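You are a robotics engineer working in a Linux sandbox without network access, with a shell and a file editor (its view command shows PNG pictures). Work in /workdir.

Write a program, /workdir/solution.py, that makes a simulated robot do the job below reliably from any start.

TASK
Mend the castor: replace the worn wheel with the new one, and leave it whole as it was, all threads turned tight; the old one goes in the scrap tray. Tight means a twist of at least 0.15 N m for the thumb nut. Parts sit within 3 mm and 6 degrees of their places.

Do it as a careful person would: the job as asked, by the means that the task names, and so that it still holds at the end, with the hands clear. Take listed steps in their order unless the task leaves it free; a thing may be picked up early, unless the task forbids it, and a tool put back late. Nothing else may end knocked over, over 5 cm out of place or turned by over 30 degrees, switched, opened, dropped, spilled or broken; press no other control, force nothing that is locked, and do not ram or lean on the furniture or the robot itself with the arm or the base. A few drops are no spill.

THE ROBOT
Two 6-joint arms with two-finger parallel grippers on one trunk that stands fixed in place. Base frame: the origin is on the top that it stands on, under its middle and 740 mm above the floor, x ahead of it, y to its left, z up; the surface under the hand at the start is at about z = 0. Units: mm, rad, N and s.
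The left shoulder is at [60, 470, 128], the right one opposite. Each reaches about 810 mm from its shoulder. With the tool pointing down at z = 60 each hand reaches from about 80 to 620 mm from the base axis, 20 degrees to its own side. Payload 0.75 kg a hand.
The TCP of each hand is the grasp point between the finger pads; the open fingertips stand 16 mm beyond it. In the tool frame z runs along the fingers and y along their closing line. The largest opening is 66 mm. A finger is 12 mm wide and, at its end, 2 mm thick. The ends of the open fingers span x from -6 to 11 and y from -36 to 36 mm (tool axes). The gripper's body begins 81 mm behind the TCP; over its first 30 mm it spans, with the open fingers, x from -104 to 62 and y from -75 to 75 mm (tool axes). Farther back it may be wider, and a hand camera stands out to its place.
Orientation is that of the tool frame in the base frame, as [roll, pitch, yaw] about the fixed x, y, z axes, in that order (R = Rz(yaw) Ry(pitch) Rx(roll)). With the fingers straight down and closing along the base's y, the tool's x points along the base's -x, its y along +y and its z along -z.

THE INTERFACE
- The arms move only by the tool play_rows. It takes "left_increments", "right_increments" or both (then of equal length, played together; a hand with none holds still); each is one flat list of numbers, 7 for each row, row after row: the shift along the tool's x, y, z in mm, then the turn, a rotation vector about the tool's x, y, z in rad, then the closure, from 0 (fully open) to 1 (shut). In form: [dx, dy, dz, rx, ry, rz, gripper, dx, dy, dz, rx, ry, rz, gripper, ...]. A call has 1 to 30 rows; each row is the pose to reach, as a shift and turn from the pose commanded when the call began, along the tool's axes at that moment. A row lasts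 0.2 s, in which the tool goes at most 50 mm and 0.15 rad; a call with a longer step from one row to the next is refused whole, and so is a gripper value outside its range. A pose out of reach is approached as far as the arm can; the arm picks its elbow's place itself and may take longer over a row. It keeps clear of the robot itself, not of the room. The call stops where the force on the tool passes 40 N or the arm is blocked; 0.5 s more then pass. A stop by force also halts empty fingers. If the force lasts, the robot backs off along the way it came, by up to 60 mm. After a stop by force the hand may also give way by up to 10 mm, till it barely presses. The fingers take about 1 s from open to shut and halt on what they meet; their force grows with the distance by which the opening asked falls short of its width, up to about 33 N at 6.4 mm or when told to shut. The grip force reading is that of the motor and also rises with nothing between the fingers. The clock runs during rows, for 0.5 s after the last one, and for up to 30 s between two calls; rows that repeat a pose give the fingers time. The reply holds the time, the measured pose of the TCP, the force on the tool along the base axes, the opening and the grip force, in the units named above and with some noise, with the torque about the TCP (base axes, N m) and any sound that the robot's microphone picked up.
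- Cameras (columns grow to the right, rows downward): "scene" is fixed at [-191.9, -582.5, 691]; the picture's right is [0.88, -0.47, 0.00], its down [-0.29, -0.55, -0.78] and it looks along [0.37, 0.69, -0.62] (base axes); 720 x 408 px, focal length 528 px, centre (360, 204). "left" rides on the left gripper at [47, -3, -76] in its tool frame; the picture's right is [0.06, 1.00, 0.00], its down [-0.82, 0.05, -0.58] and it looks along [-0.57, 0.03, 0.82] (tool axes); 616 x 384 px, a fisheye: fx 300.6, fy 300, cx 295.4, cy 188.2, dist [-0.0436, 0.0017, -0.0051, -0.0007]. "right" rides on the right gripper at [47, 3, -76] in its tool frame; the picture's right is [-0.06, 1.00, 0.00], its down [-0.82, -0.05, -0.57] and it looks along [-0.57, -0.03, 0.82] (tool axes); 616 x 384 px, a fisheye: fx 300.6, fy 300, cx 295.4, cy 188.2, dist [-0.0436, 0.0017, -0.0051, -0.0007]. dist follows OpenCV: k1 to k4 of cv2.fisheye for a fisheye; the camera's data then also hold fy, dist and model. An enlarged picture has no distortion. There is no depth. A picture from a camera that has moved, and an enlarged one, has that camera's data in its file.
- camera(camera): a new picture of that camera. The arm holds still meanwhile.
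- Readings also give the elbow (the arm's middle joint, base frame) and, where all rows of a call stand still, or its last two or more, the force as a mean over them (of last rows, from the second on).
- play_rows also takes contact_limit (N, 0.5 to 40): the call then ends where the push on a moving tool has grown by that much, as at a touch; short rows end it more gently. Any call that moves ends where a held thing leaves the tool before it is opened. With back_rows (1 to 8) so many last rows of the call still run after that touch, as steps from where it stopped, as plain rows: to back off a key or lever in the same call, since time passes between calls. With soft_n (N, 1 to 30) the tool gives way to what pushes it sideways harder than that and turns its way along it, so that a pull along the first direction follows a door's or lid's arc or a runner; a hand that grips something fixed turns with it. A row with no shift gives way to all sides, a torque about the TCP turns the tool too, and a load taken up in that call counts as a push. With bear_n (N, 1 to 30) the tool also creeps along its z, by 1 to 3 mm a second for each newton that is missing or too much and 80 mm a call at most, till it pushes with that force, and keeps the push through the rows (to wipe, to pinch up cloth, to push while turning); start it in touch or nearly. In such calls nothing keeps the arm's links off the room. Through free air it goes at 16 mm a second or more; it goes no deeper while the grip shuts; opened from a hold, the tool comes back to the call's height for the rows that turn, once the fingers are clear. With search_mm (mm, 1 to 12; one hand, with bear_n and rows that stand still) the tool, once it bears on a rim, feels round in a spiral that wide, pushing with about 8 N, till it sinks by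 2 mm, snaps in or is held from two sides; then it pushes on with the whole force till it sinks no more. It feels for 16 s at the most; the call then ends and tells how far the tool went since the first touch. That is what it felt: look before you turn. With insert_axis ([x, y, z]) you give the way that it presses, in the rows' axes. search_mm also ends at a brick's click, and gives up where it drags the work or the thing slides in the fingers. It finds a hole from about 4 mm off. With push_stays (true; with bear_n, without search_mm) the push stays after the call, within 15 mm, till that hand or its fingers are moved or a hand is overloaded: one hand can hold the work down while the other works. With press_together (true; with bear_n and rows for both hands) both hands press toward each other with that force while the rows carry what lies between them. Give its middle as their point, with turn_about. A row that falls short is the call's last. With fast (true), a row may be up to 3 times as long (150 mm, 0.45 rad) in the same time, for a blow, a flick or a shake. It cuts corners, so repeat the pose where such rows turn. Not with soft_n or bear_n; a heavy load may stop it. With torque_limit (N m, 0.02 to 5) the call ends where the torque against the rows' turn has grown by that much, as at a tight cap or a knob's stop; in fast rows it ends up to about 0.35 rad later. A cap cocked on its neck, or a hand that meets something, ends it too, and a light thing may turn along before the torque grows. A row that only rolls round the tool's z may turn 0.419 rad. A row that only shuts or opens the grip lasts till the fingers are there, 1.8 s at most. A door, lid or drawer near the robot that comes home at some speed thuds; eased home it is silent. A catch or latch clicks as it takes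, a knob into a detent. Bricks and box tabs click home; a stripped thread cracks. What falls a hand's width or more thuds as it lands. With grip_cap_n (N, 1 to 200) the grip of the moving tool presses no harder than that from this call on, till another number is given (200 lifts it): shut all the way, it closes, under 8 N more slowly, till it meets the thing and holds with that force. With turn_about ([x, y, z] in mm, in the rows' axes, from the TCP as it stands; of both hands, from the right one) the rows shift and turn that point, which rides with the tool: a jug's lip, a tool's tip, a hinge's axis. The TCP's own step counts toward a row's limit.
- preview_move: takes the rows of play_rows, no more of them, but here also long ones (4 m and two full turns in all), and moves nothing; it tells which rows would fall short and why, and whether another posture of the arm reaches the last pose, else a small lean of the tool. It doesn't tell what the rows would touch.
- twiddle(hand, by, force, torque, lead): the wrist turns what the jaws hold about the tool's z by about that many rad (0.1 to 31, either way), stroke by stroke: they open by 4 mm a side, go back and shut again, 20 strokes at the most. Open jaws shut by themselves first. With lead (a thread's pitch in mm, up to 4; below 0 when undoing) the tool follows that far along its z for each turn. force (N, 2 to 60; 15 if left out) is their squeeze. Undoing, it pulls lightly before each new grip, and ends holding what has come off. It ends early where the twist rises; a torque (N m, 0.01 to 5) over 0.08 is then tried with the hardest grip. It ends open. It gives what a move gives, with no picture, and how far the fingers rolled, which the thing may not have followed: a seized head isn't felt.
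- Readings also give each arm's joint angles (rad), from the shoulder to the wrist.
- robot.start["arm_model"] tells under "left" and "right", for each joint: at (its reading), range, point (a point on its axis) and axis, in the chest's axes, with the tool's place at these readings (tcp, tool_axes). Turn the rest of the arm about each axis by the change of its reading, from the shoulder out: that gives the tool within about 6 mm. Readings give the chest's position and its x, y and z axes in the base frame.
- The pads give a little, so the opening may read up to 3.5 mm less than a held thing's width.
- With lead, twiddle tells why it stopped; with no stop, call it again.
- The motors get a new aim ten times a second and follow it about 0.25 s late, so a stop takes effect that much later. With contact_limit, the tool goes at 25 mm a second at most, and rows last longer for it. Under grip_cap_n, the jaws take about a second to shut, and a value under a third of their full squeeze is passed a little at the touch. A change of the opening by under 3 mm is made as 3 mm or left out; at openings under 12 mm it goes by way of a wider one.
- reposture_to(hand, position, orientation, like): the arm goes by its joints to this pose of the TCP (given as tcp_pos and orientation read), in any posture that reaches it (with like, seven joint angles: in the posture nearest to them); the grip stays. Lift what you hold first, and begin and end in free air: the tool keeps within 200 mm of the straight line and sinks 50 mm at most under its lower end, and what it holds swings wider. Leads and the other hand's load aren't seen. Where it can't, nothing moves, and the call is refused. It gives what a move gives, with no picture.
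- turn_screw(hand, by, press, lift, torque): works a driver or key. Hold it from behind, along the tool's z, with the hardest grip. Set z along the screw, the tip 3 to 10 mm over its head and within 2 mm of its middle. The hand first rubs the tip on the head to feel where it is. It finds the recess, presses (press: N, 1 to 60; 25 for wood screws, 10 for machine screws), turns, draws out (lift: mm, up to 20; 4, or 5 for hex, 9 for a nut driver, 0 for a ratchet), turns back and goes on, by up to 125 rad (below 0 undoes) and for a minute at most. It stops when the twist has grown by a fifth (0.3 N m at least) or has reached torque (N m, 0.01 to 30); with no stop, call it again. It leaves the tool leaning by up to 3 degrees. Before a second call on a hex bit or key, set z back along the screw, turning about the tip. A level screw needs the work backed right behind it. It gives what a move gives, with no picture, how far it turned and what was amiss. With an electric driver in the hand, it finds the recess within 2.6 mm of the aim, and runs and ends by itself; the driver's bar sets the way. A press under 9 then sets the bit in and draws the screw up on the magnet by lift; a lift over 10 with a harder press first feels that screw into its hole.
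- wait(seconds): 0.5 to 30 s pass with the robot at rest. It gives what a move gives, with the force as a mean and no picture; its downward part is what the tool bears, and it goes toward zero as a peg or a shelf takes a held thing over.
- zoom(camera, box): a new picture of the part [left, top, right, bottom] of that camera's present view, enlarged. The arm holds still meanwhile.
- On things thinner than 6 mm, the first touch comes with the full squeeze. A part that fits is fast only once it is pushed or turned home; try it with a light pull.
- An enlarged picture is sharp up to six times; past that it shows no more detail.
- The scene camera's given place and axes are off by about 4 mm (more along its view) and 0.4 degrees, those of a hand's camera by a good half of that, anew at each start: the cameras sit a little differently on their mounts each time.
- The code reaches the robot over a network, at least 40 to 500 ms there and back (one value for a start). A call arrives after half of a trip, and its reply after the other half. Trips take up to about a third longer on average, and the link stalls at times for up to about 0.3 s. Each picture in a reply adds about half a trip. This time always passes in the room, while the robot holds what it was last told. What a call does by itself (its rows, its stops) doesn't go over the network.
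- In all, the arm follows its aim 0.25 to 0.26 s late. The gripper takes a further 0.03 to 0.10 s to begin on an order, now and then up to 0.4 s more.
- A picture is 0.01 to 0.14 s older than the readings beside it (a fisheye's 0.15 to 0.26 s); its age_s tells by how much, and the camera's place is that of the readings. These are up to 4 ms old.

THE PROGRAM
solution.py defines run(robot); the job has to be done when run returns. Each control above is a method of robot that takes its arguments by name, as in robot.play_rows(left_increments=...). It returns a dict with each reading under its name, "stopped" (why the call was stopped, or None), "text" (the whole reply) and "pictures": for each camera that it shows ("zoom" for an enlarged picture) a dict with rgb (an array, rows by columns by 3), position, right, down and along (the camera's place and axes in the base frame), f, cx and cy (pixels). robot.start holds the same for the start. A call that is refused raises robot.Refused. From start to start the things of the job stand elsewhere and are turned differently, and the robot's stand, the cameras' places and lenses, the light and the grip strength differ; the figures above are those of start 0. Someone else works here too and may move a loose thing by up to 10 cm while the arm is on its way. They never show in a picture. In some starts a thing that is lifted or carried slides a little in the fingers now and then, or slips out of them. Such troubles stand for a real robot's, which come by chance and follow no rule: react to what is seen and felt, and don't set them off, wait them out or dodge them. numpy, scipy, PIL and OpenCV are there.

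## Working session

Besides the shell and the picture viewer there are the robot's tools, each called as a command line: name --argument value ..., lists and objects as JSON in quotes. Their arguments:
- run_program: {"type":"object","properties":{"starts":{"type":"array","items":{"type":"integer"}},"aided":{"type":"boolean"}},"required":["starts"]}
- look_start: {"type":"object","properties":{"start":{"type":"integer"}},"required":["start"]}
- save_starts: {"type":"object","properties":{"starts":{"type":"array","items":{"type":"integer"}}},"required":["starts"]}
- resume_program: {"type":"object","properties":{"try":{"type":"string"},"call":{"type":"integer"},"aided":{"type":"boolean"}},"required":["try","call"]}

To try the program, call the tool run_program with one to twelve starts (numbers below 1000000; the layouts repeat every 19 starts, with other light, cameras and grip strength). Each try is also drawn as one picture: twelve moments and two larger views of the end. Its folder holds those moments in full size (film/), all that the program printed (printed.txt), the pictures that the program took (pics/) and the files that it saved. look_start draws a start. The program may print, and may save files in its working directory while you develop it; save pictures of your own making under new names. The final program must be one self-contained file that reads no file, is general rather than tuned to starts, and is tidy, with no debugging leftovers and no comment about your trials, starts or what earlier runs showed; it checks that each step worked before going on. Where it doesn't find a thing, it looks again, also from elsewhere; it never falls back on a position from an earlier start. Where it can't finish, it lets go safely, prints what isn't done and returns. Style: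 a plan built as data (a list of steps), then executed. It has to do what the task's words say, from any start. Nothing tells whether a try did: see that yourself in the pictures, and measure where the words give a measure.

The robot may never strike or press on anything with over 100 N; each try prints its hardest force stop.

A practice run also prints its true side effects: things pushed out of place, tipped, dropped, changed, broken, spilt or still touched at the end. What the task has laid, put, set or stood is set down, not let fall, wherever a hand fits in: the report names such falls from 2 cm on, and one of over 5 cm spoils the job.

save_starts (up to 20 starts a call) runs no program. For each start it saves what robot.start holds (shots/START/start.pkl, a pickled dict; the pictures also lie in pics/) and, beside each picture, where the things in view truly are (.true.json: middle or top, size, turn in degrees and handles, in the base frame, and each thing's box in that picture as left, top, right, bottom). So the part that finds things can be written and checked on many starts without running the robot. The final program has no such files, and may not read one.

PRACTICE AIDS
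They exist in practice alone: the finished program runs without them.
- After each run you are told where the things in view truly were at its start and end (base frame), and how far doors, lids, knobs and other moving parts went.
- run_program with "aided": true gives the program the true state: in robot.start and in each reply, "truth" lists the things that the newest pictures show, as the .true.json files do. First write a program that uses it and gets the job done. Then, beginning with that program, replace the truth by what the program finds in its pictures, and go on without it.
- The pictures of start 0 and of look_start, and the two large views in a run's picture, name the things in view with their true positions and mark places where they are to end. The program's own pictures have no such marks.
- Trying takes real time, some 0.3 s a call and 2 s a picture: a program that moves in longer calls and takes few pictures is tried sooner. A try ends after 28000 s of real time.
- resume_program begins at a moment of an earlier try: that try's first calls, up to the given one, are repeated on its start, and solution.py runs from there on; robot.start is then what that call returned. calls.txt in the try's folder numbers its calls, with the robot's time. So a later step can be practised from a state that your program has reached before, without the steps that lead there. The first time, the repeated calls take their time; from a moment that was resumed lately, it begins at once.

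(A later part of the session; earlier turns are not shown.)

```bash
cd /workdir && ls && cat mk.sh && wc -l solution.py src/* && sed -n 1,420p solution.py
```

```text
__pycache__
dev
mk.sh
pics
runs
shots
solution.py
src
src_v1
src_v2
src_v3
start0
v
#!/bin/bash
# mk.sh [dev]
cd /workdir; cat src/a.py src/b.py src/c.py src/d.py > solution.py
if [ "$1" = dev ]; then cat dev/hook.py >> solution.py; fi
python3 -m py_compile solution.py
  1662 solution.py
   324 src/a.py
   242 src/b.py
   353 src/c.py
   743 src/d.py
  3324 total
"""Mend a trolley castor: replace its worn wheel and put it together again.

The castor is clamped in a jig with its axle upright. On the axle sit, from below, the wheel,
a spacer, a thumb nut and a cap. PLAN, at the end of the file, lists the steps of the job.
Units are mm, rad and N, in the robot's base frame.
"""
from dataclasses import dataclass, field, replace
from typing import Callable

import cv2
import numpy as np
from scipy.spatial.transform import Rotation

# ---------------------------------------------------------------------------- geometry

UP = np.array([0., 0., 1.])
FINGERS_DOWN = np.diag([-1., 1., -1.])


def rotation(vector):
    vector = np.asarray(vector, float)
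    return Rotation.from_rotvec(vector.reshape(-1, 3)).as_matrix().reshape(vector.shape + (3,))


def rotation_vector(matrix):
    return Rotation.from_matrix(matrix).as_rotvec()


def about(axis, angle):
    return rotation(np.multiply.outer(angle, axis))


def attitude(yaw, lean):
    """Tool axes with a level closing line. A positive lean brings the camera more overhead."""
    return about(UP, yaw) @ about([0., 1., 0.], lean) @ FINGERS_DOWN


def turned(matrix, vector):
    return (matrix @ np.asarray(vector, float)[..., None])[..., 0]


def angle_between(first, second, axis):
    """The turn about the axis that takes the first direction towards the second."""
    def dot(a, b):
        return np.sum(a * b, -1)
    return np.arctan2(dot(np.cross(first, second), axis),
                      dot(first, second) - dot(first, axis) * dot(second, axis))


def wrapped(angle):
    return (angle + np.pi) % (2 * np.pi) - np.pi


def length(vector):
    return np.linalg.norm(vector, axis=-1)


def apart(first, second):
    """The level distance between two places."""
    return length(np.asarray(first)[..., :2] - np.asarray(second)[..., :2])


def at_height(place, height):
    return np.array([place[0], place[1], height], float)


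def grid(*values):
    return np.stack(np.meshgrid(*values, indexing='ij'), -1).reshape(-1, len(values)).astype(float)


def ring(radius, height, count=48, middle=(0, 0)):
    angles = np.arange(count) * 2 * np.pi / count
    return np.c_[middle[0] + radius * np.cos(angles), middle[1] + radius * np.sin(angles),
                 np.full(count, float(height))]


def rim(xs, ys, height, count=5):
    """Points along the sides of a level rectangle."""
    return np.r_[grid(np.linspace(*xs, count), ys, [height]),
                 grid(xs, np.linspace(*ys, count)[1:-1], [height])]


def placed(points, stand):
    """Points of a thing in the base frame. A stand is its x, y and yaw on the bench."""
    stand = np.asarray(stand, float)
    return points @ about(UP, stand[..., 2]).swapaxes(-1, -2) + (stand * [1, 1, 0])[..., None, :]


def seen_from(points, stand):
    """Points of the base frame in the frame of a thing."""
    return (points - stand * [1, 1, 0]) @ about(UP, stand[2])


def signed_distance(gaps):
    """The distance to a solid, from how far a point is beyond its sides; negative inside."""
    return length(np.maximum(gaps, 0)) + np.minimum(gaps.max(-1), 0)


def box_distance(points, low, high):
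    return signed_distance(np.maximum(low - points, points - high))


def post_distance(points, middle, radius, top):
    return signed_distance(np.stack([apart(points, middle) - radius, points[..., 2] - top], -1))


# ---------------------------------------------------------------------------- colours

@dataclass(frozen=True)
class Colour:
    """A range of colours in a picture that is balanced to make the bench white."""
    hue: float
    hue_span: float
    saturation: tuple
    chroma: float = -1.
    brightest: float = 9.

    def likeness(self, rgb):
        """From 0 to 1: how well each pixel fits."""
        hsv = cv2.cvtColor(np.float32(rgb).reshape(1, -1, 3), cv2.COLOR_RGB2HSV)
        hue, saturation, value = np.moveaxis(hsv.reshape(rgb.shape), -1, 0)
        margins = [(self.hue_span - abs((hue - self.hue + 180) % 360 - 180)) / 10,
                   (saturation - self.saturation[0]) / .3, (self.saturation[1] - saturation) / .2,
                   (saturation * value - self.chroma) / (self.chroma if self.chroma > 0 else .1),
                   (self.brightest - value) / .3]
        return np.clip(np.min(margins, 0) + .5, 0, 1)


GREEN = Colour(134, 35, (.27, 2), .05)
RED = Colour(2, 22, (.36, 2), .26)
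BRASS = Colour(40, 17, (.3, 2), .11)
YELLOW = Colour(48, 9, (.45, 2), .2)
BLUE = Colour(219, 20, (.38, 2), .06)
DARK = Colour(0, 200, (-1, .55), brightest=.53)


@dataclass(frozen=True)
class Edge:
    """How an outline shows. Both are functions of the colours inside and outside of it."""
    contrast: Callable
    sides: Callable


def rise(shade):
    return lambda inner, outer: shade(outer) - shade(inner)


def any_change(inner, outer):
    return 2 * length(outer - inner)


def edge_of(colour):
    return Edge(any_change, lambda inner, outer: colour.likeness(inner) > .3)


def hole_in(colour):
    return Edge(any_change, lambda inner, outer: colour.likeness(outer) > .3)


def blueness(rgb):
    return (rgb[..., 2] - rgb[..., 0]) / (rgb[..., 2] + rgb[..., 0] + .05)


PLATE_EDGE = Edge(rise(lambda rgb: rgb[..., 0]), lambda inner, outer:
                  (blueness(inner) > .06) & (blueness(outer) < .08) & (outer[..., 0] > .5))
BOLT_EDGE = Edge(rise(lambda rgb: -rgb[..., 0]), lambda inner, outer:
                 (blueness(outer) > .15) & (blueness(inner) < .12) & (inner[..., 0] > .35))
FINGER_EDGE = Edge(rise(lambda rgb: rgb.mean(-1)), lambda inner, outer:
                   (inner.mean(-1) < .55) & (outer.mean(-1) > inner.mean(-1) + .25))
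TRAY_EDGE = Edge(rise(lambda rgb: -YELLOW.likeness(rgb)), lambda inner, outer:
                 (YELLOW.likeness(inner) > .5) & (YELLOW.likeness(outer) < .5))

# ---------------------------------------------------------------------------- the things


@dataclass(frozen=True)
class Part:
    """A round part. Its place is the point under its middle, at the height of its underside."""
    name: str
    radius: float
    height: float
    seat: float          # the height of its place on the axle
    grip: float          # how far over its place the fingertips hold it
    colour: Colour
    profile: tuple       # (radius, height) of the rings that bound its coloured region
    bore: float = 0.     # the radius of the hole in that region
    top: tuple = field(default=(0., 0., 1.), compare=False)      # the way in which its top faces

    def facing(self, top):
        return replace(self, top=tuple(top))

    @property
    def on_side(self):
        return abs(self.top[2]) < .1

    @property
    def tall(self):
        return 2 * self.radius if self.on_side else self.height

    @property
    def tips(self):
        return self.radius - 8 if self.on_side else self.grip

    @property
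    def outline(self):
        points = np.concatenate([ring(radius, height) for radius, height in self.profile])
        hinge = about(UP, np.arctan2(self.top[1], self.top[0]))[:, 1]
        return (points - UP * self.height / 2) @ about(hinge, np.arccos(self.top[2])).T + UP * self.tall / 2

    @property
    def solids(self):
        """Its outlines in a picture: all round, about its upper face and about the hole in that."""
        solids = [(self.outline, edge_of(self.colour))]
        if self.bore and not self.on_side:
            solids += [(ring(*self.profile[-1]), edge_of(self.colour))] * (len(self.profile) > 1)
            solids += [(ring(self.bore, self.height, 24), hole_in(self.colour))]
        return solids

    @property
    def opening(self):
        """How far the fingers open to pass it."""
        return min(WIDEST, 2 * self.radius + 16)


CAP = Part('cap', 19.5, 25, 75, 5, GREEN, ((19.8, 0), (19.7, 20.9), (17, 22), (6, 25)))
NUT = Part('thumb nut', 12.3, 11, 82, 3, BRASS, ((12.6, 0), (12.6, 11)), 4.2)
SPACER = Part('spacer', 15, 8, 74, 1, DARK, ((15.2, 0), (15.2, 8)), 4.4)
WORN_WHEEL = Part('worn wheel', 28.5, 22, 52, 5, DARK, ((25.6, 0), (28.9, 4), (28.9, 18), (25.6, 22)))
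NEW_WHEEL = Part('new wheel', 28.5, 22, 52, 5, RED, ((20.1, 22),), 7.4)

AXLE_TOP = 95.
THREAD_TOP = 90.     # the place of the nut where it leaves the thread
PITCH = 1.25

# The jig's frame has its origin under the axle and its x towards the clamp.
PLATE = np.array([[-44.6, -59.75, 0], [114.8, 59.75, 5.3]])
CLAMP = np.array([[66.6, -29.6, 48.7], [97.5, 29.6, 59.7]])
PILLAR = np.array([[62., -30., 0.], [98., 30., 65.]])
STEM = np.array([[25., -16., 0.], [66., 16., 57.]])
BOLTS = grid([-32.9, 103.1], [-48, 48])
JIG_SOLIDS = ([(grid(*PLATE.T), PLATE_EDGE), (grid(*CLAMP.T), PLATE_EDGE)]
              + [(ring(5.73, 10.15, 6, bolt), BOLT_EDGE) for bolt in BOLTS]
              + [(ring(5.8, 64.1, 6, bolt), BOLT_EDGE) for bolt in grid([82.1], [-20, 20])])

TRAY = np.array([[-65., -80., 0.], [65., 80., 40.]])
TRAY_FLOOR = 4.
TRAY_SOLIDS = [(np.concatenate([ring(12, height, 16, corner * (TRAY[1, :2] - inset))
                                for corner in grid([-1, 1], [-1, 1])
                                for height, inset in ((0, 16), (40, 12))]), TRAY_EDGE)]

# The leaflet's frame has its origin at the middle of its front edge and its x to the back.
LEAFLET_SLOPE = np.radians(60)
LEAFLET = np.array([[0., -210., 0.], [195., 210., 265.]])


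def on_leaflet(*blots):
    """Points in drawings on the leaflet, each given by its place on the sheet and its radius."""
    flat = np.concatenate([ring(radius, 0, 6, (up, across)) for across, up, radius in blots])
    return flat @ about([0., 1., 0.], LEAFLET_SLOPE)


# A pattern lists points of a thing, a colour, and a weight for showing that colour there.
JIG_PATTERN = [(rim((-38, 106), (-52, 52), 5, 6), BLUE, 1.),
               (grid([70, 81, 92], [-8, 0, 8], [60]), BLUE, .3),
               (rim((-56, 124), (-70, 70), 0, 6), BLUE, -1.),
               (ring(12, 65, 8), BLUE, -.4),
               (np.r_[ring(15, 92, 8), ring(7, 98, 4)], GREEN, .4)]
TRAY_PATTERN = [(np.r_[rim((-52, 52), (-67, 67), 30, 6), grid([-25, 25], [-35, 0, 35], [20])], YELLOW, 1.),
                (rim((-80, 80), (-95, 95), 20, 6), YELLOW, -.7)]
LEAFLET_PATTERN = [(on_leaflet((116, 125, 7), (47, 103, 17), (165, 90, 9), (-126, 35, 11)), GREEN, .6),
                   (on_leaflet((67, 224, 10)), RED, .15),
                   (on_leaflet((-186, 258, 6), (-150, 207, 8)), BRASS, .25)]

WORK_AREA = np.array([[-60., -450.], [520., 450.]])

# The robot's trunk and the feet of its arms, as posts: middle, radius and top.
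ROBOT_POSTS = [((0, 0), 52, 115), ((-25, 0), 42, 400), ((60, 470), 100, 130), ((60, -470), 100, 130)]


def leaflet_distance(points, stand):
    own = seen_from(points, stand)
    before_sheet = own[..., 2] * np.cos(LEAFLET_SLOPE) - own[..., 0] * np.sin(LEAFLET_SLOPE)
    return np.maximum(box_distance(own, *LEAFLET), before_sheet)


def tray_distance(points, stand, hollow=False):
    """The distance to the tray as a block or, with hollow, to its walls."""
    own = seen_from(points, stand)
    within = (TRAY[1, :2] - 8 - abs(own[..., :2])).min(-1) if hollow else -np.inf
    return np.maximum(box_distance(own, *TRAY), within)


WIDEST = 66.
PINCH = np.array([1., 0., 11.])     # where the fingers take a part, in the tool's frame


def fingertips(opening):
    """The end of each finger, in the tool's frame."""
    half = np.r_[grid([-2.2, 7.7], [0, 1.7], [16.5]), grid([-5.7, 11.7], [0, 11.4], [-4])]
    return [(half + [0, opening / 2, 0]) * [1, side, 1] for side in (-1, 1)]


def fingers(opening):
    """Each whole finger, in the tool's frame."""
    root = np.r_[grid([-10, 16], [0, 24], [-28]), grid([-15, 21], [0, 38], [-52])] + [0, opening / 2, 0]
    return [np.r_[tip, root * [1, side, 1]] for tip, side in zip(fingertips(opening), (-1, 1))]


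def hand_points(opening, point, axes):
    """Points all over the hand at some poses."""
    body = [grid(np.linspace(-104, 62, 6), np.linspace(-75, 75, 7), [-81]),
            grid([-115, -25, 65], [-75, 0, 75], [-110, -140]), grid([30, 62], [-20, 20], [-64])]
    return point[..., None, :] + (np.concatenate(fingers(opening) + body) - PINCH) @ axes.swapaxes(-1, -2)


def tips_below(axes):
    """How far the fingers reach below the pinch point."""
    return -((np.concatenate(fingertips(0)) - PINCH) @ axes.swapaxes(-1, -2))[..., 2].min(-1)


def pinch_for(part, place, axes):
    """The pinch point that holds a part at a place."""
    return place + np.multiply.outer(part.tips + tips_below(axes), UP)


# ---------------------------------------------------------------------------- pictures

class View:
    """A picture without distortion and the place of its camera."""

    def __init__(self, picture):
        self.focal = picture['f']
        self.centre = np.array([picture['cx'], picture['cy']])
        self.position = np.array(picture['position'], float)
        self.axes = Rotation.from_matrix(
            np.array([picture['right'], picture['down'], picture['along']], float).T).as_matrix()
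        rgb = np.float32(picture['rgb'])
        pixels = cv2.GaussianBlur(rgb, (0, 0), 2)[::4, ::4].reshape(-1, 3)
        brightness = pixels.mean(1)
        saturation = np.ptp(pixels, axis=1) / (brightness + 1)
        plain = saturation <= max(.3, np.percentile(saturation, 10))
        plain &= brightness >= .6 * np.percentile(brightness[plain], 90)
        self.image = cv2.GaussianBlur(rgb / np.maximum(np.median(pixels[plain], 0), 1), (0, 0), 1)
        self.open = np.zeros(rgb.shape[:2], np.uint8)
        self.open[2:-2, 2:-2] = 1

    def project(self, points, position=None, axes=None):
        own = ((points - (self.position if position is None else position))
               @ (self.axes if axes is None else axes))
        return self.centre + self.focal * own[..., :2] / np.maximum(own[..., 2:], 1.)

    def at_height(self, pixel, height):
        """The point at this height that the pixel shows."""
        ray = self.axes @ np.append((pixel - self.centre) / self.focal, 1)
        return self.position + ray * (height - self.position[2]) / min(ray[2], -1e-3)

    def hide(self, points, margin=0):
        """Leave out what a convex solid covers."""
        hull = cv2.convexHull(np.int32(self.project(points)))
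        cv2.fillConvexPoly(self.open, hull, 0)
        if margin:
            cv2.polylines(self.open, [hull], True, 0, 2 * margin)

    def mask(self, colour):
        return colour.likeness(self.image) * self.open

    def colours(self, pixels):
        return cv2.remap(self.image, np.float32(pixels), None, cv2.INTER_LINEAR,
                         borderMode=cv2.BORDER_REPLICATE)

    def shows(self, pixels):
        return looked_up(self.open, pixels) > 0


def looked_up(image, pixels):
    columns, rows = np.moveaxis(np.int32(np.clip(pixels + .5, 0, np.array(image.shape[1::-1]) - 1)), -1, 0)
    return image[rows, columns]


def best_stand(views, pattern, low, high):
    """The stand between two bounds at which a pattern fits the pictures best, and its score."""
    masks = [{colour: view.mask(colour) for _, colour, _ in pattern} for view in views]

    def scores(stands):
        total = np.zeros(len(stands))
        for points, colour, weight in pattern:
            shown = [looked_up(mask[colour], view.project(placed(points, stands)))
                     for view, mask in zip(views, masks)]
            total += weight * np.max(shown, 0).mean(1)
        return total

    steps = np.array([12., 12., .13])
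    stands = grid(*[np.arange(a, b + step / 2, step) for a, b, step in zip(low, high, steps)])
    coarse = np.concatenate([scores(some) for some in np.array_split(stands, len(stands) // 4000 + 1)])
    nearby = grid(*[np.linspace(-1, 1, 7)] * 3) * steps
    stands = np.concatenate([stand + nearby for stand in stands[np.argsort(-coarse)[:6]]])
    fine = scores(stands)
    best = (fine > fine.max() - .02) & (abs(stands - stands[fine.argmax()]) < 2 * steps).all(1)
    return stands[best].mean(0), fine.max()


def outline_of(pixels):
    """Samples along the hull of some pixels: the two corners each lies between, it, and its normal."""
    first = cv2.convexHull(np.float32(pixels), returnPoints=False)[:, 0]
    second = np.roll(first, -1)
    sides = pixels[second] - pixels[first]
    lengths = np.maximum(length(sides), 1e-6)
    run = np.append(0, np.cumsum(lengths))
    count = int(np.clip(run[-1] / 4, 24, 400))
    along = (np.arange(count) + .5) * run[-1] / count
    side = np.searchsorted(run, along) - 1
    samples = pixels[first[side]] + sides[side] * ((along - run[side]) / lengths[side])[:, None]
    normals = sides[side, ::-1] * [1, -1] / lengths[side, None]
    normals *= np.sign(np.sum(normals * (samples - pixels[first].mean(0)), 1))[:, None]
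    return first[side], second[side], samples, normals


def edges_near(view, samples, normals, edge, reach):
    """For each sample of an outline: whether an edge crosses its normal, and where."""
    side = int(np.clip(np.ptp(samples, axis=0).max() / 8, 2, 4))
```

```bash
cd /workdir && sed -n 420,925p solution.py
```

```text
    side = int(np.clip(np.ptp(samples, axis=0).max() / 8, 2, 4))
    offsets = np.arange(-reach - side - 1, reach + side + 2.)
    pixels = samples[:, None] + offsets[:, None] * normals[:, None]
    across = 1.5 * normals[:, None, ::-1] * [1, -1]
    colours = sum(view.colours(pixels + k * across) for k in (-1, 0, 1)) / 3
    slope = np.pad(edge.contrast(colours[:, :-2], colours[:, 2:]) / 2, ((0, 0), (1, 1)))
    shown = view.shows(pixels)
    k = np.arange(side + 1, len(offsets) - side - 1)
    peaks = ((slope[:, k] >= slope[:, k - 1]) & (slope[:, k] > slope[:, k + 1]) & (slope[:, k] > .03)
             & edge.sides(colours[:, k - side], colours[:, k + side])
             & shown[:, k - side] & shown[:, k + side])
    score = peaks * slope[:, k] * np.exp(-.5 * (offsets[k] / reach) ** 2)
    best, rows = k[score.argmax(1)], np.arange(len(samples))
    before, peak, after = (slope[rows, best + step] for step in (-1, 0, 1))
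    shift = np.clip(.5 * (before - after) / np.minimum(before - 2 * peak + after, -1e-9), -1, 1)
    return score.max(1) > 0, samples + (offsets[best] + shift)[:, None] * normals


def derivatives(function, values):
    base = function(values)
    return np.stack([(function(values + nudge) - base) / 1e-4 for nudge in np.eye(len(values)) * 1e-4], 1)


@dataclass
class Fit:
    values: np.ndarray
    covariance: np.ndarray
    support: float       # the share of the outlines that lies on edges of the picture


def fit_outlines(view, solids, project, expected, covariance, reaches, start=None, tolerance=1.5):
    """Adjust some values till the outlines of convex solids lie on the picture's edges.

    project(values) gives the pixels of all the solids' corners. The edges are sought within
    each of the reaches in turn, and weighed against what was expected of the values.
    """
    values = np.array(expected if start is None else start, float)
    prior = np.linalg.inv(covariance)
    bounds = np.cumsum([0] + [len(points) for points, _ in solids])
    for reach in reaches:
        corners = project(values)
        matches = []
        for (_, edge), begin, end in zip(solids, bounds, bounds[1:]):
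            first, second, samples, normals = outline_of(corners[begin:end])
            matches.append((first + begin, second + begin, view.shows(samples),
                            *edges_near(view, samples, normals, edge, reach)))
        first, second, shown, found, edges = (np.concatenate(column) for column in zip(*matches))
        first, second, edges = first[found], second[found], edges[found]

        def misses(pixels):
            side, to_edge = pixels[second] - pixels[first], edges - pixels[first]
            return (side[:, 0] * to_edge[:, 1] - side[:, 1] * to_edge[:, 0]) / np.maximum(length(side), 1e-6)

        miss = misses(corners)
        slopes = derivatives(lambda nudged: misses(project(nudged)), values)
        step = np.zeros(len(values))
        for width in (4, 2, 1, 1, 1):
            scale = max(tolerance / 2, reach / 6) * width
            weights = (1 + ((miss + slopes @ step) / scale) ** 2) ** -2 / max(2, scale) ** 2
            information = prior + slopes.T @ (slopes * weights[:, None])
            step = -np.linalg.solve(information, slopes.T @ (weights * miss) + prior @ (values - expected))
        values = values + step
    support = np.sum(abs(miss + slopes @ step) < 2 * tolerance) / max(shown.sum(), .7 * len(shown))
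    return Fit(values, np.linalg.inv(information), support)


def fit_stand(view, solids, stand, reach):
    """Refine the stand of a thing on the bench."""
    points = np.concatenate([points for points, _ in solids])
    pixels = int(np.ceil(reach * view.focal / length(view.position - at_height(stand, 0))))
    return fit_outlines(view, solids, lambda values: view.project(placed(points, values)), stand,
                        np.diag([reach, reach, .15]) ** 2, (pixels + 3, pixels // 2 + 3, 3), tolerance=2.)


def best_shift(view, solids, shifts, costs):
    """The shift of some solids that lays their outlines on edges best, for what it costs."""
    totals, count = 0, 0
    for points, edge in solids:
        first, second, samples, normals = (column[::2] for column in outline_of(view.project(points)))
        ends = view.project(points[first])
        pixels = view.project((points[first] + points[second]) / 2 + shifts[:, None])
        pixels += samples - (ends + view.project(points[second])) / 2
        inner, outer = view.colours(pixels - 2 * normals), view.colours(pixels + 2 * normals)
        strengths = np.minimum(edge.contrast(inner, outer) / .3, 1) * edge.sides(inner, outer)
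        totals, count = totals + np.where(view.shows(pixels), strengths, .3).sum(1), count + len(samples)
    return shifts[np.argmax(totals / count - costs)]


def fit_part(view, part, place, spread, yaw=0., hinge=UP, turn=.2):
    """Refine a part's place and its turn about a hinge.

    spread tells how far off the place may be, along axes at the given yaw.
    """
    middle = UP * part.tall / 2
    points = np.concatenate([points for points, _ in part.solids]) - middle
    axes = about(UP, yaw)
    covariance = np.diag([0, 0, 0, turn ** 2])
    covariance[:3, :3] = axes @ np.diag(spread) ** 2 @ axes.T
    scale = view.focal / length(view.position - place)
    steps = np.maximum(np.array([2, 2, 5]) / scale, np.array(spread) / 5)
    shifts = grid(*[np.arange(-n, n + 1) for n in np.round(2.4 * np.array(spread) / steps)]) * steps
    shift = best_shift(view, [(corners + place, edge) for corners, edge in part.solids], shifts @ axes.T,
                       .02 * length(shifts / spread) ** 2)

    def project(values):
        return view.project((points @ about(hinge, values[3]).T + middle) + values[:3])

    return fit_outlines(view, part.solids, project, np.append(place, 0), covariance, (5, 4, 3),
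                        np.append(place + shift, 0), tolerance=max(1.2, .6 * scale))


def shows_hollow(view, place):
    """Whether the cap at this place is darker within its rim, as it is when upside down."""
    inner, outer = (view.project(ring(radius, CAP.height, 24) + place) for radius in (13, 17))
    shown = view.shows(inner) & view.shows(outer)
    return shown.any() and (np.percentile(view.colours(inner[None])[0, shown, 1], 25)
                            < .7 * np.percentile(view.colours(outer[None])[0, shown, 1], 25))


def sightings(view, part, supports):
    """Fits of the part to every blot of its colour that is of about its size, each with the part as it lies.

    supports lists heights at which a part could rest, each with a test of where. A part that has
    its colour all round is also tried on its side where it doesn't fit well lying flat.
    """
    mask = cv2.morphologyEx(np.uint8(view.mask(part.colour) > .5), cv2.MORPH_OPEN, np.ones((3, 3)))
    _, _, stats, middles = cv2.connectedComponentsWithStats(mask)

    def tried(lying, area, middle, height, holds):
        points = lying.outline
        place = at_height(view.at_height(middle, height + points[:, 2].mean()), height)
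        expected = cv2.contourArea(cv2.convexHull(np.float32(view.project(points + place))))
        if not (.3 * expected < area < 2.2 * expected and holds(place)):
            return []
        fit = fit_part(view, lying, place, (6, 6, 1.5))
        return [(fit, lying.facing(about(UP, fit.values[3]) @ lying.top) if lying.on_side else lying)]

    fits = []
    for area, middle in zip(stats[1:, cv2.CC_STAT_AREA], middles[1:]):
        for height, holds in supports if area > 15 else ():
            flat = tried(part, area, middle, height, holds)
            fits += flat
            if len(part.profile) > 1 and height < 10 and not any(fit.support > .82 for fit, _ in flat):
                for top in ring(1, 0, 16):
                    fits += tried(part.facing(top), area, middle, height, holds)
    return fits



# ---------------------------------------------------------------------------- the arms

class Setback(Exception):
    """A step went wrong, in a way after which it may be tried again."""


class Chain:
    """The kinematics of an arm with a shoulder, an elbow and a wrist of three joints."""

    JOINTS = [0, 1, 3, 4, 5, 6]
    INWARD_SWING = 1.34      # the shoulder turns no farther towards the trunk

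    def __init__(self, model, chest):
        self.rest, self.range, self.points, axes = (
            np.array(model[key], float)[self.JOINTS] for key in ('at', 'range', 'point', 'axis'))
        self.range[0, 1] = self.INWARD_SWING
        self.points += chest
        self.axes = axes / length(axes)[:, None]
        self.tcp = np.array(model['tcp']) + chest
        self.tool = Rotation.from_matrix(np.array(model['tool_axes']).T).as_matrix()
        self.shoulder, elbow, wrist = self.points[[1, 2, 4]]
        self.upper_arm, self.forearm = elbow - self.shoulder, wrist - elbow
        self.wrist = self.tool.T @ (wrist - self.tcp)
        self.span = length(self.upper_arm) + length(self.forearm)

    def forward(self, joints):
        """The TCP and the tool's axes."""
        axes, shift = np.eye(3), np.zeros(3)
        for axis, point, angle in zip(self.axes, self.points, np.moveaxis(joints - self.rest, -1, 0)):
            pivot = axes @ point + shift
            axes = axes @ about(axis, angle)
            shift = pivot - axes @ point
        return axes @ self.tcp + shift, axes @ self.tool

    def inverse(self, tcp, axes):
        """The joints with the elbow up, and how much of the arm's span is left over."""
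        swing, pitch, _, twist, bend, roll = self.axes
        reach = tcp + axes @ self.wrist - self.shoulder
        upper, fore = length(self.upper_arm), length(self.forearm)
        base = angle_between(self.upper_arm + self.forearm, reach, swing)
        elbow = (np.arccos(np.clip((length(reach) ** 2 - upper ** 2 - fore ** 2) / (2 * upper * fore), -1, 1))
                 - angle_between(self.upper_arm, self.forearm, pitch))
        shoulder = angle_between(self.upper_arm + about(pitch, elbow) @ self.forearm,
                                 turned(about(swing, -base), reach), pitch)
        hand = about(pitch, -shoulder - elbow) @ about(swing, -base) @ axes @ self.tool.T
        bent = np.arccos(np.clip(hand @ roll @ twist, -1, 1)) - angle_between(twist, roll, bend)
        twisted = angle_between(about(bend, bent) @ roll, hand @ roll, twist)
        rolled = angle_between(bend, about(bend, -bent) @ about(twist, -twisted) @ hand @ bend, roll)
        joints = np.stack([base, shoulder, elbow, twisted, bent, rolled], -1)
        return wrapped(joints + self.rest), self.span - length(reach)


class Link:
    """The calls to the robot, its newest readings and the sounds that it has heard."""

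    def __init__(self, robot):
        self.robot = robot
        self.readings = robot.start
        self.sounds = []

    def call(self, name, **arguments):
        reply = getattr(self.robot, name)(**arguments)
        if 'left_tcp_pos' in reply:
            self.readings = reply
        self.sounds += [line for line in reply['text'].splitlines() if line.startswith('heard')]
        return reply

    def heard(self, sound):
        return any(sound in line for line in self.sounds)


def eased(steps):
    """Shares of a way that begins and ends gently and nowhere goes faster than that many steps would."""
    count = int(np.ceil(steps)) + 2
    speeds = np.minimum(np.minimum(np.arange(1, count + 1), np.arange(count, 0, -1)), 2)
    return np.cumsum(speeds) / speeds.sum()


class Arm:
    """An arm with its hand and camera. A pose is the pinch point and the tool's axes.

    The readings are off by the joints' offsets, the camera's turn and shift on its mount, and the
    shift of the jig from where the scene camera saw it. Pictures of the jig tell these errors.
    """

    ERRORS = np.r_[.03, .02, .03, .06, .05, .07, [.007] * 3, [2.5] * 3, 25, 25, 4]
    DRIFT = np.r_[[.0004] * 3, [.001] * 3, [0] * 6, [.3] * 3]
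    FRICTION = np.array([2, 3, 4.5, 1.5, 2.5, 1.5]) * 1e-3   # how far each joint trails its aim,
    FRICTION_BY_REACH = np.array([0, 2.2e-5, 0, 0, 0, 0])    # and how much more for each mm of reach
    LEAST_MOVE = np.array([.6, 2.5, 1, .6, .6, .6]) * 1e-3   # a joint doesn't turn back for less
    ROW_TURN = .135
    NEAR_VIEW = [150, 0, 450, 300]
    WIDE_VIEW = [100, 0, 500, 320]

    def __init__(self, link, side):
        self.link, self.side = link, side
        start = link.robot.start
        self.chain = Chain(start['arm_model'][side], np.array(start['chest position']))
        self.errors = np.zeros(len(self.ERRORS))
        self.covariance = np.diag(self.ERRORS ** 2)
        self.aim = self.joints
        self.heading = np.zeros(6)   # the way in which each joint turned last
        self.pushing = False
        self.closure = 0.
        self.held = None         # the part in the fingers
        self.hold = None         # its place from the pinch point, in the tool's axes
        self.lean = 0.           # the lean at which it is level

    # ---- readings

    def read(self, name):
        return np.array(self.link.readings[f'{self.side}_{name}'], float)

    @property
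    def read_pose(self):
        return self.read('tcp_pos'), Rotation.from_euler('xyz', self.read('orientation')).as_matrix()

    @property
    def joints(self):
        return self.chain.inverse(*self.read_pose)[0]

    @property
    def opening(self):
        return float(self.read('gripper_width'))

    @property
    def pose(self):
        return self.pose_at(self.joints, self.errors)

    @property
    def load(self):
        """The place of the part in the fingers."""
        point, axes = self.pose
        return point + axes @ self.hold

    @property
    def wrist_twist(self):
        """The torque on the last joint against a clockwise turn."""
        return -self.read('moment') @ self.read_pose[1][:, 2]

    def yaw(self, near):
        """The hand's turn about the upright, within half a turn of a given one."""
        across = self.pose[1][:, 1]
        return near + wrapped(np.arctan2(-across[0], across[1]) - near)

    def pose_at(self, joints, errors):
        tcp, axes = self.chain.forward(joints + errors[:6])
        return tcp + axes @ PINCH + errors[12:], axes

    def solve(self, point, axes):
        """The joint readings for a pose, and by about how many mm it is within reach."""
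        joints, spare = self.chain.inverse(point - self.errors[12:] - axes @ PINCH, axes)
        joints = wrapped(joints - self.errors[:6])
        play = np.minimum(joints - self.chain.range[:, 0], self.chain.range[:, 1] - joints)
        return joints, np.minimum(spare - 10, (play * [400, 200, 200, 100, 100, 100]).min(-1) - 5)

    def grips(self, part):
        """Whether the opening fits the part. One on its side may be held at any angle."""
        width = 2 * part.radius
        least, most = (part.height, np.hypot(part.height, width)) if part.on_side else (width, width)
        return least - 3.2 < self.opening < most + 2

    # ---- moves

    def play(self, rows, **options):
        """Play rows of shifts and turns. Returns whether the robot stopped them."""
        rows = np.c_[rows, np.full(len(rows), self.closure)]
        reply = self.link.call('play_rows', **{f'{self.side}_increments': rows.ravel().tolist()}, **options)
        tcp, axes = self.chain.forward(self.aim)
        self.aim = self.chain.inverse(tcp + axes @ rows[-1, :3], axes @ rotation(rows[-1, 3:6]))[0]
        stopped = bool(reply['stopped']) or 'out of reach' in reply['text']
        if stopped or 'bear_n' in options:
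            self.aim, self.heading = self.joints, np.zeros(6)
        if self.held and not self.grips(self.held):
            part, self.held = self.held, None
            raise Setback(f'the {part.name} is no longer in the fingers')
        if stopped and not options:
            raise Setback(f'the {self.side} hand was stopped on its way')
        return stopped

    def lead(self, joints):
        """How far the aim has to be ahead of the joints to overcome their friction."""
        reach = apart(self.chain.forward(joints)[0], self.chain.shoulder)
        return self.heading * (self.FRICTION + reach * self.FRICTION_BY_REACH)

    def follow(self, path, touching=False, **options):
        """Go along a path of joint readings. In touch with something, the arm keeps its push."""
        passed, aims = self.joints, [self.aim]
        for joints in [*path, path[-1]]:
            moved = abs(joints - passed) > self.LEAST_MOVE
            self.heading = np.where(moved, np.sign(joints - passed), self.heading)
            passed = np.where(moved, joints, passed)
            aim = joints + self.lead(joints)
            tcps, turns = self.chain.forward(np.array([aims[-1], aim]))
            rows = 1 + int(max(length(tcps[1] - tcps[0]) / 48, length(rotation_vector(turns[0].T @ turns[1])) / .146))
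            aims += list(np.linspace(aims[-1], aim, rows + 1)[1:])
        self.pushing = touching
        for some in np.array_split(np.array(aims[1:]), (len(aims) - 2) // 22 + 1):
            tcp, axes = self.chain.forward(self.aim)
            tcps, turns = self.chain.forward(some)
            if self.play(np.c_[(tcps - tcp) @ axes, rotation_vector(axes.T @ turns)], **options):
                return True
        if not touching:
            self.aim = self.joints + self.lead(self.joints)
        return False

    def line(self, start, end, step):
        """The joint readings along the straight way between two poses."""
        turn = rotation_vector(end[1] @ start[1].T)
        steps = max(length(end[0] - start[0]) / step, length(turn) / self.ROW_TURN * 2)
        shares = eased(steps) if steps > 1 else np.ones(1)
        return self.solve(start[0] + np.outer(shares, end[0] - start[0]),
                          rotation(np.outer(shares, turn)) @ start[1])[0]

    def route(self, point, axes, height, level):
        """The joint readings along a way that rises to a height, crosses there and comes down.

        With level, the hand does not tilt on the way; that needs more room in the joints.
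        """
        step = 18 if self.held else 32
        here, own_axes = self.pose
        begin, end = (at_height(place, max(place[2], height)) for place in (here, point))
        first, last = self.solve(begin, own_axes)[0], self.solve(end, axes)[0]

        def poses(shares):
            points, turns = self.pose_at(first + np.outer(shares, last - first), self.errors)
            points[:, 2] = begin[2] + shares * (end[2] - begin[2])
            upright = turned(turns, own_axes[2] + np.outer(shares, axes[2] - own_axes[2]))
            return points, rotation(np.cross(upright, UP) * level) @ turns

        points, turns = poses(np.linspace(0, 1, 21))
        pace = np.maximum(length(np.diff(points, axis=0)) / step,
                          length(rotation_vector(turns[1:] @ turns[:-1].swapaxes(1, 2))) / self.ROW_TURN)
        return np.r_[self.line((here, own_axes), (begin, own_axes), step),
                     self.solve(*poses(eased(20 * pace.max())))[0], self.line((end, axes), (point, axes), step)]

    def glide(self, point, axes=None, step=10., **options):
        here = self.pose
        return self.follow(self.line(here, (point, here[1] if axes is None else axes), step), **options)

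    def trim(self, point):
        """Swing the hand about its wrist, where there is little friction, till it is over a place."""
        here, axes = self.pose
        lever = axes @ (PINCH - self.chain.wrist)
        turn = np.cross(lever, at_height(point, here[2]) - here) / (lever @ lever)
        self.glide(here + np.cross(turn, lever), rotation(turn) @ axes)

    def settle(self, point, axes, step=10., within=.8):
        """Go to a pose in free air and work off what the joints' friction leaves of the way."""
        for attempt in range(7):
            here, own_axes = self.pose
            if attempt > 1 and length(here - point) > 8 or attempt and self.read('wrist_force')[2] > 20:
                raise Setback(f'the {self.side} hand does not get to its place')
            if (abs(here[2] - point[2]) > 1 + within or apart(here, point) > 2 + within
                    or length(rotation_vector(axes @ own_axes.T)) > .025):
                self.glide(point, axes, step)
            elif apart(here, point) > within:
                self.trim(point)
            else:
                return

    def twist(self, start, end, yaws, lean, **options):
        """Turn about the upright through the pinch point, from one yaw to the other."""
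        turn = yaws[1] - yaws[0]
        if lean == 0:
            shares = eased(abs(turn) / .4)
            return self.play(np.outer(shares, [0, 0, start[2] - end[2], 0, 0, -turn]), **options)
        shares = eased(abs(turn) / self.ROW_TURN)
        path, _ = self.solve(start + np.outer(shares, end - start), attitude(yaws[0] + shares * turn, lean))
        return self.follow(path, touching=self.closure == 1, **options)

    def feel_in(self):
        """Bear down lightly and feel round for the way in."""
        self.play(np.zeros((5, 6)), bear_n=4, search_mm=4, insert_axis=(-self.pose[1][2]).tolist())

    def shut(self):
        self.closure = 1.
        self.play(np.zeros((1, 6)))

    def open(self, opening):
        """Stop pushing, then open the fingers."""
        self.held = None
        if self.pushing:
            self.follow([self.joints])
        self.closure = max(0., 1 - opening / WIDEST)
        self.play(np.zeros((1, 6)))

    # ---- the camera

    def picture(self, box):
        """A picture, and a function that gives its camera's place and axes for some errors."""
        view = View(self.link.call('zoom', camera=self.side, box=box)['pictures']['zoom'])
        joints, (tcp, axes) = self.joints, self.read_pose
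        offset, turn = axes.T @ (view.position - tcp) - PINCH, axes.T @ view.axes

        def camera(errors):
            point, axes = self.pose_at(joints, errors)
            return point + axes @ (offset + errors[9:12]), axes @ rotation(errors[6:9]) @ turn

        view.position, view.axes = camera(self.errors)
        return view, camera

    def look(self, box=NEAR_VIEW, jig=None, search=False):
        """A picture with empty fingers left out. With the jig's stand, the errors are fitted to it first."""
        view, camera = self.picture(box)
        if jig is not None:
            self.align(view, camera, jig, search)
            view.position, view.axes = camera(self.errors)
        if not self.held:
            self.hide_fingers(view)
        return view

    def hide_fingers(self, view):
        point, axes = self.pose
        for finger in fingers(self.opening):
            view.hide(point + (finger - PINCH) @ axes.T, margin=3)

    def align(self, view, camera, jig, search):
        """Fit the errors to the outlines of the jig and of the fingertips.

        A search begins afresh, allows for large errors and needs the cap to be on the castor.
        """
        joints = self.joints
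        solids = JIG_SOLIDS + [(CAP.outline + CAP.seat * UP, edge_of(GREEN))] * search
        corners = placed(np.concatenate([points for points, _ in solids]), jig)
        tips = [] if self.held else fingertips(self.opening)

        def project(errors):
            point, axes = self.pose_at(joints, errors)
            points = np.concatenate([corners] + [point + (tip - PINCH) @ axes.T for tip in tips])
            return view.project(points, *camera(errors))

        expected, covariance = self.errors, self.covariance + np.diag(self.DRIFT ** 2)
        start, reaches = self.errors, (10, 5, 3)
        if search:
            stand, score = best_stand([view], JIG_PATTERN, jig - [84, 84, .26], jig + [84, 84, .26])
            if score < .7:
                raise Setback(f'the {self.side} camera does not show the jig')
            expected, covariance = np.zeros(len(self.ERRORS)), np.diag(self.ERRORS ** 2)
            plate = JIG_SOLIDS[0][0]
            miss = (view.project(placed(plate, stand)) - view.project(placed(plate, jig))).ravel()
            slopes = derivatives(lambda errors: project(errors)[:len(plate)].ravel(), self.errors)
            start = start + covariance @ slopes.T @ np.linalg.solve(
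                slopes @ covariance @ slopes.T + 100 * np.eye(len(miss)), miss)
            reaches = (30, 20, 12, 6, 3)
        fit = fit_outlines(view, solids + [(tip, FINGER_EDGE) for tip in tips], project,
                           expected, covariance, reaches, start)
        if fit.support > .15:
            self.errors, self.covariance = fit.values, fit.covariance
        elif search:
            raise Setback(f'the jig is not clear in the {self.side} camera')


# ---------------------------------------------------------------------------- the bench

TRAVEL_HEIGHT = 135.     # of the pinch point; clears the castor and the tray
REST_HEIGHT = 300.       # clears the leaflet as well
```

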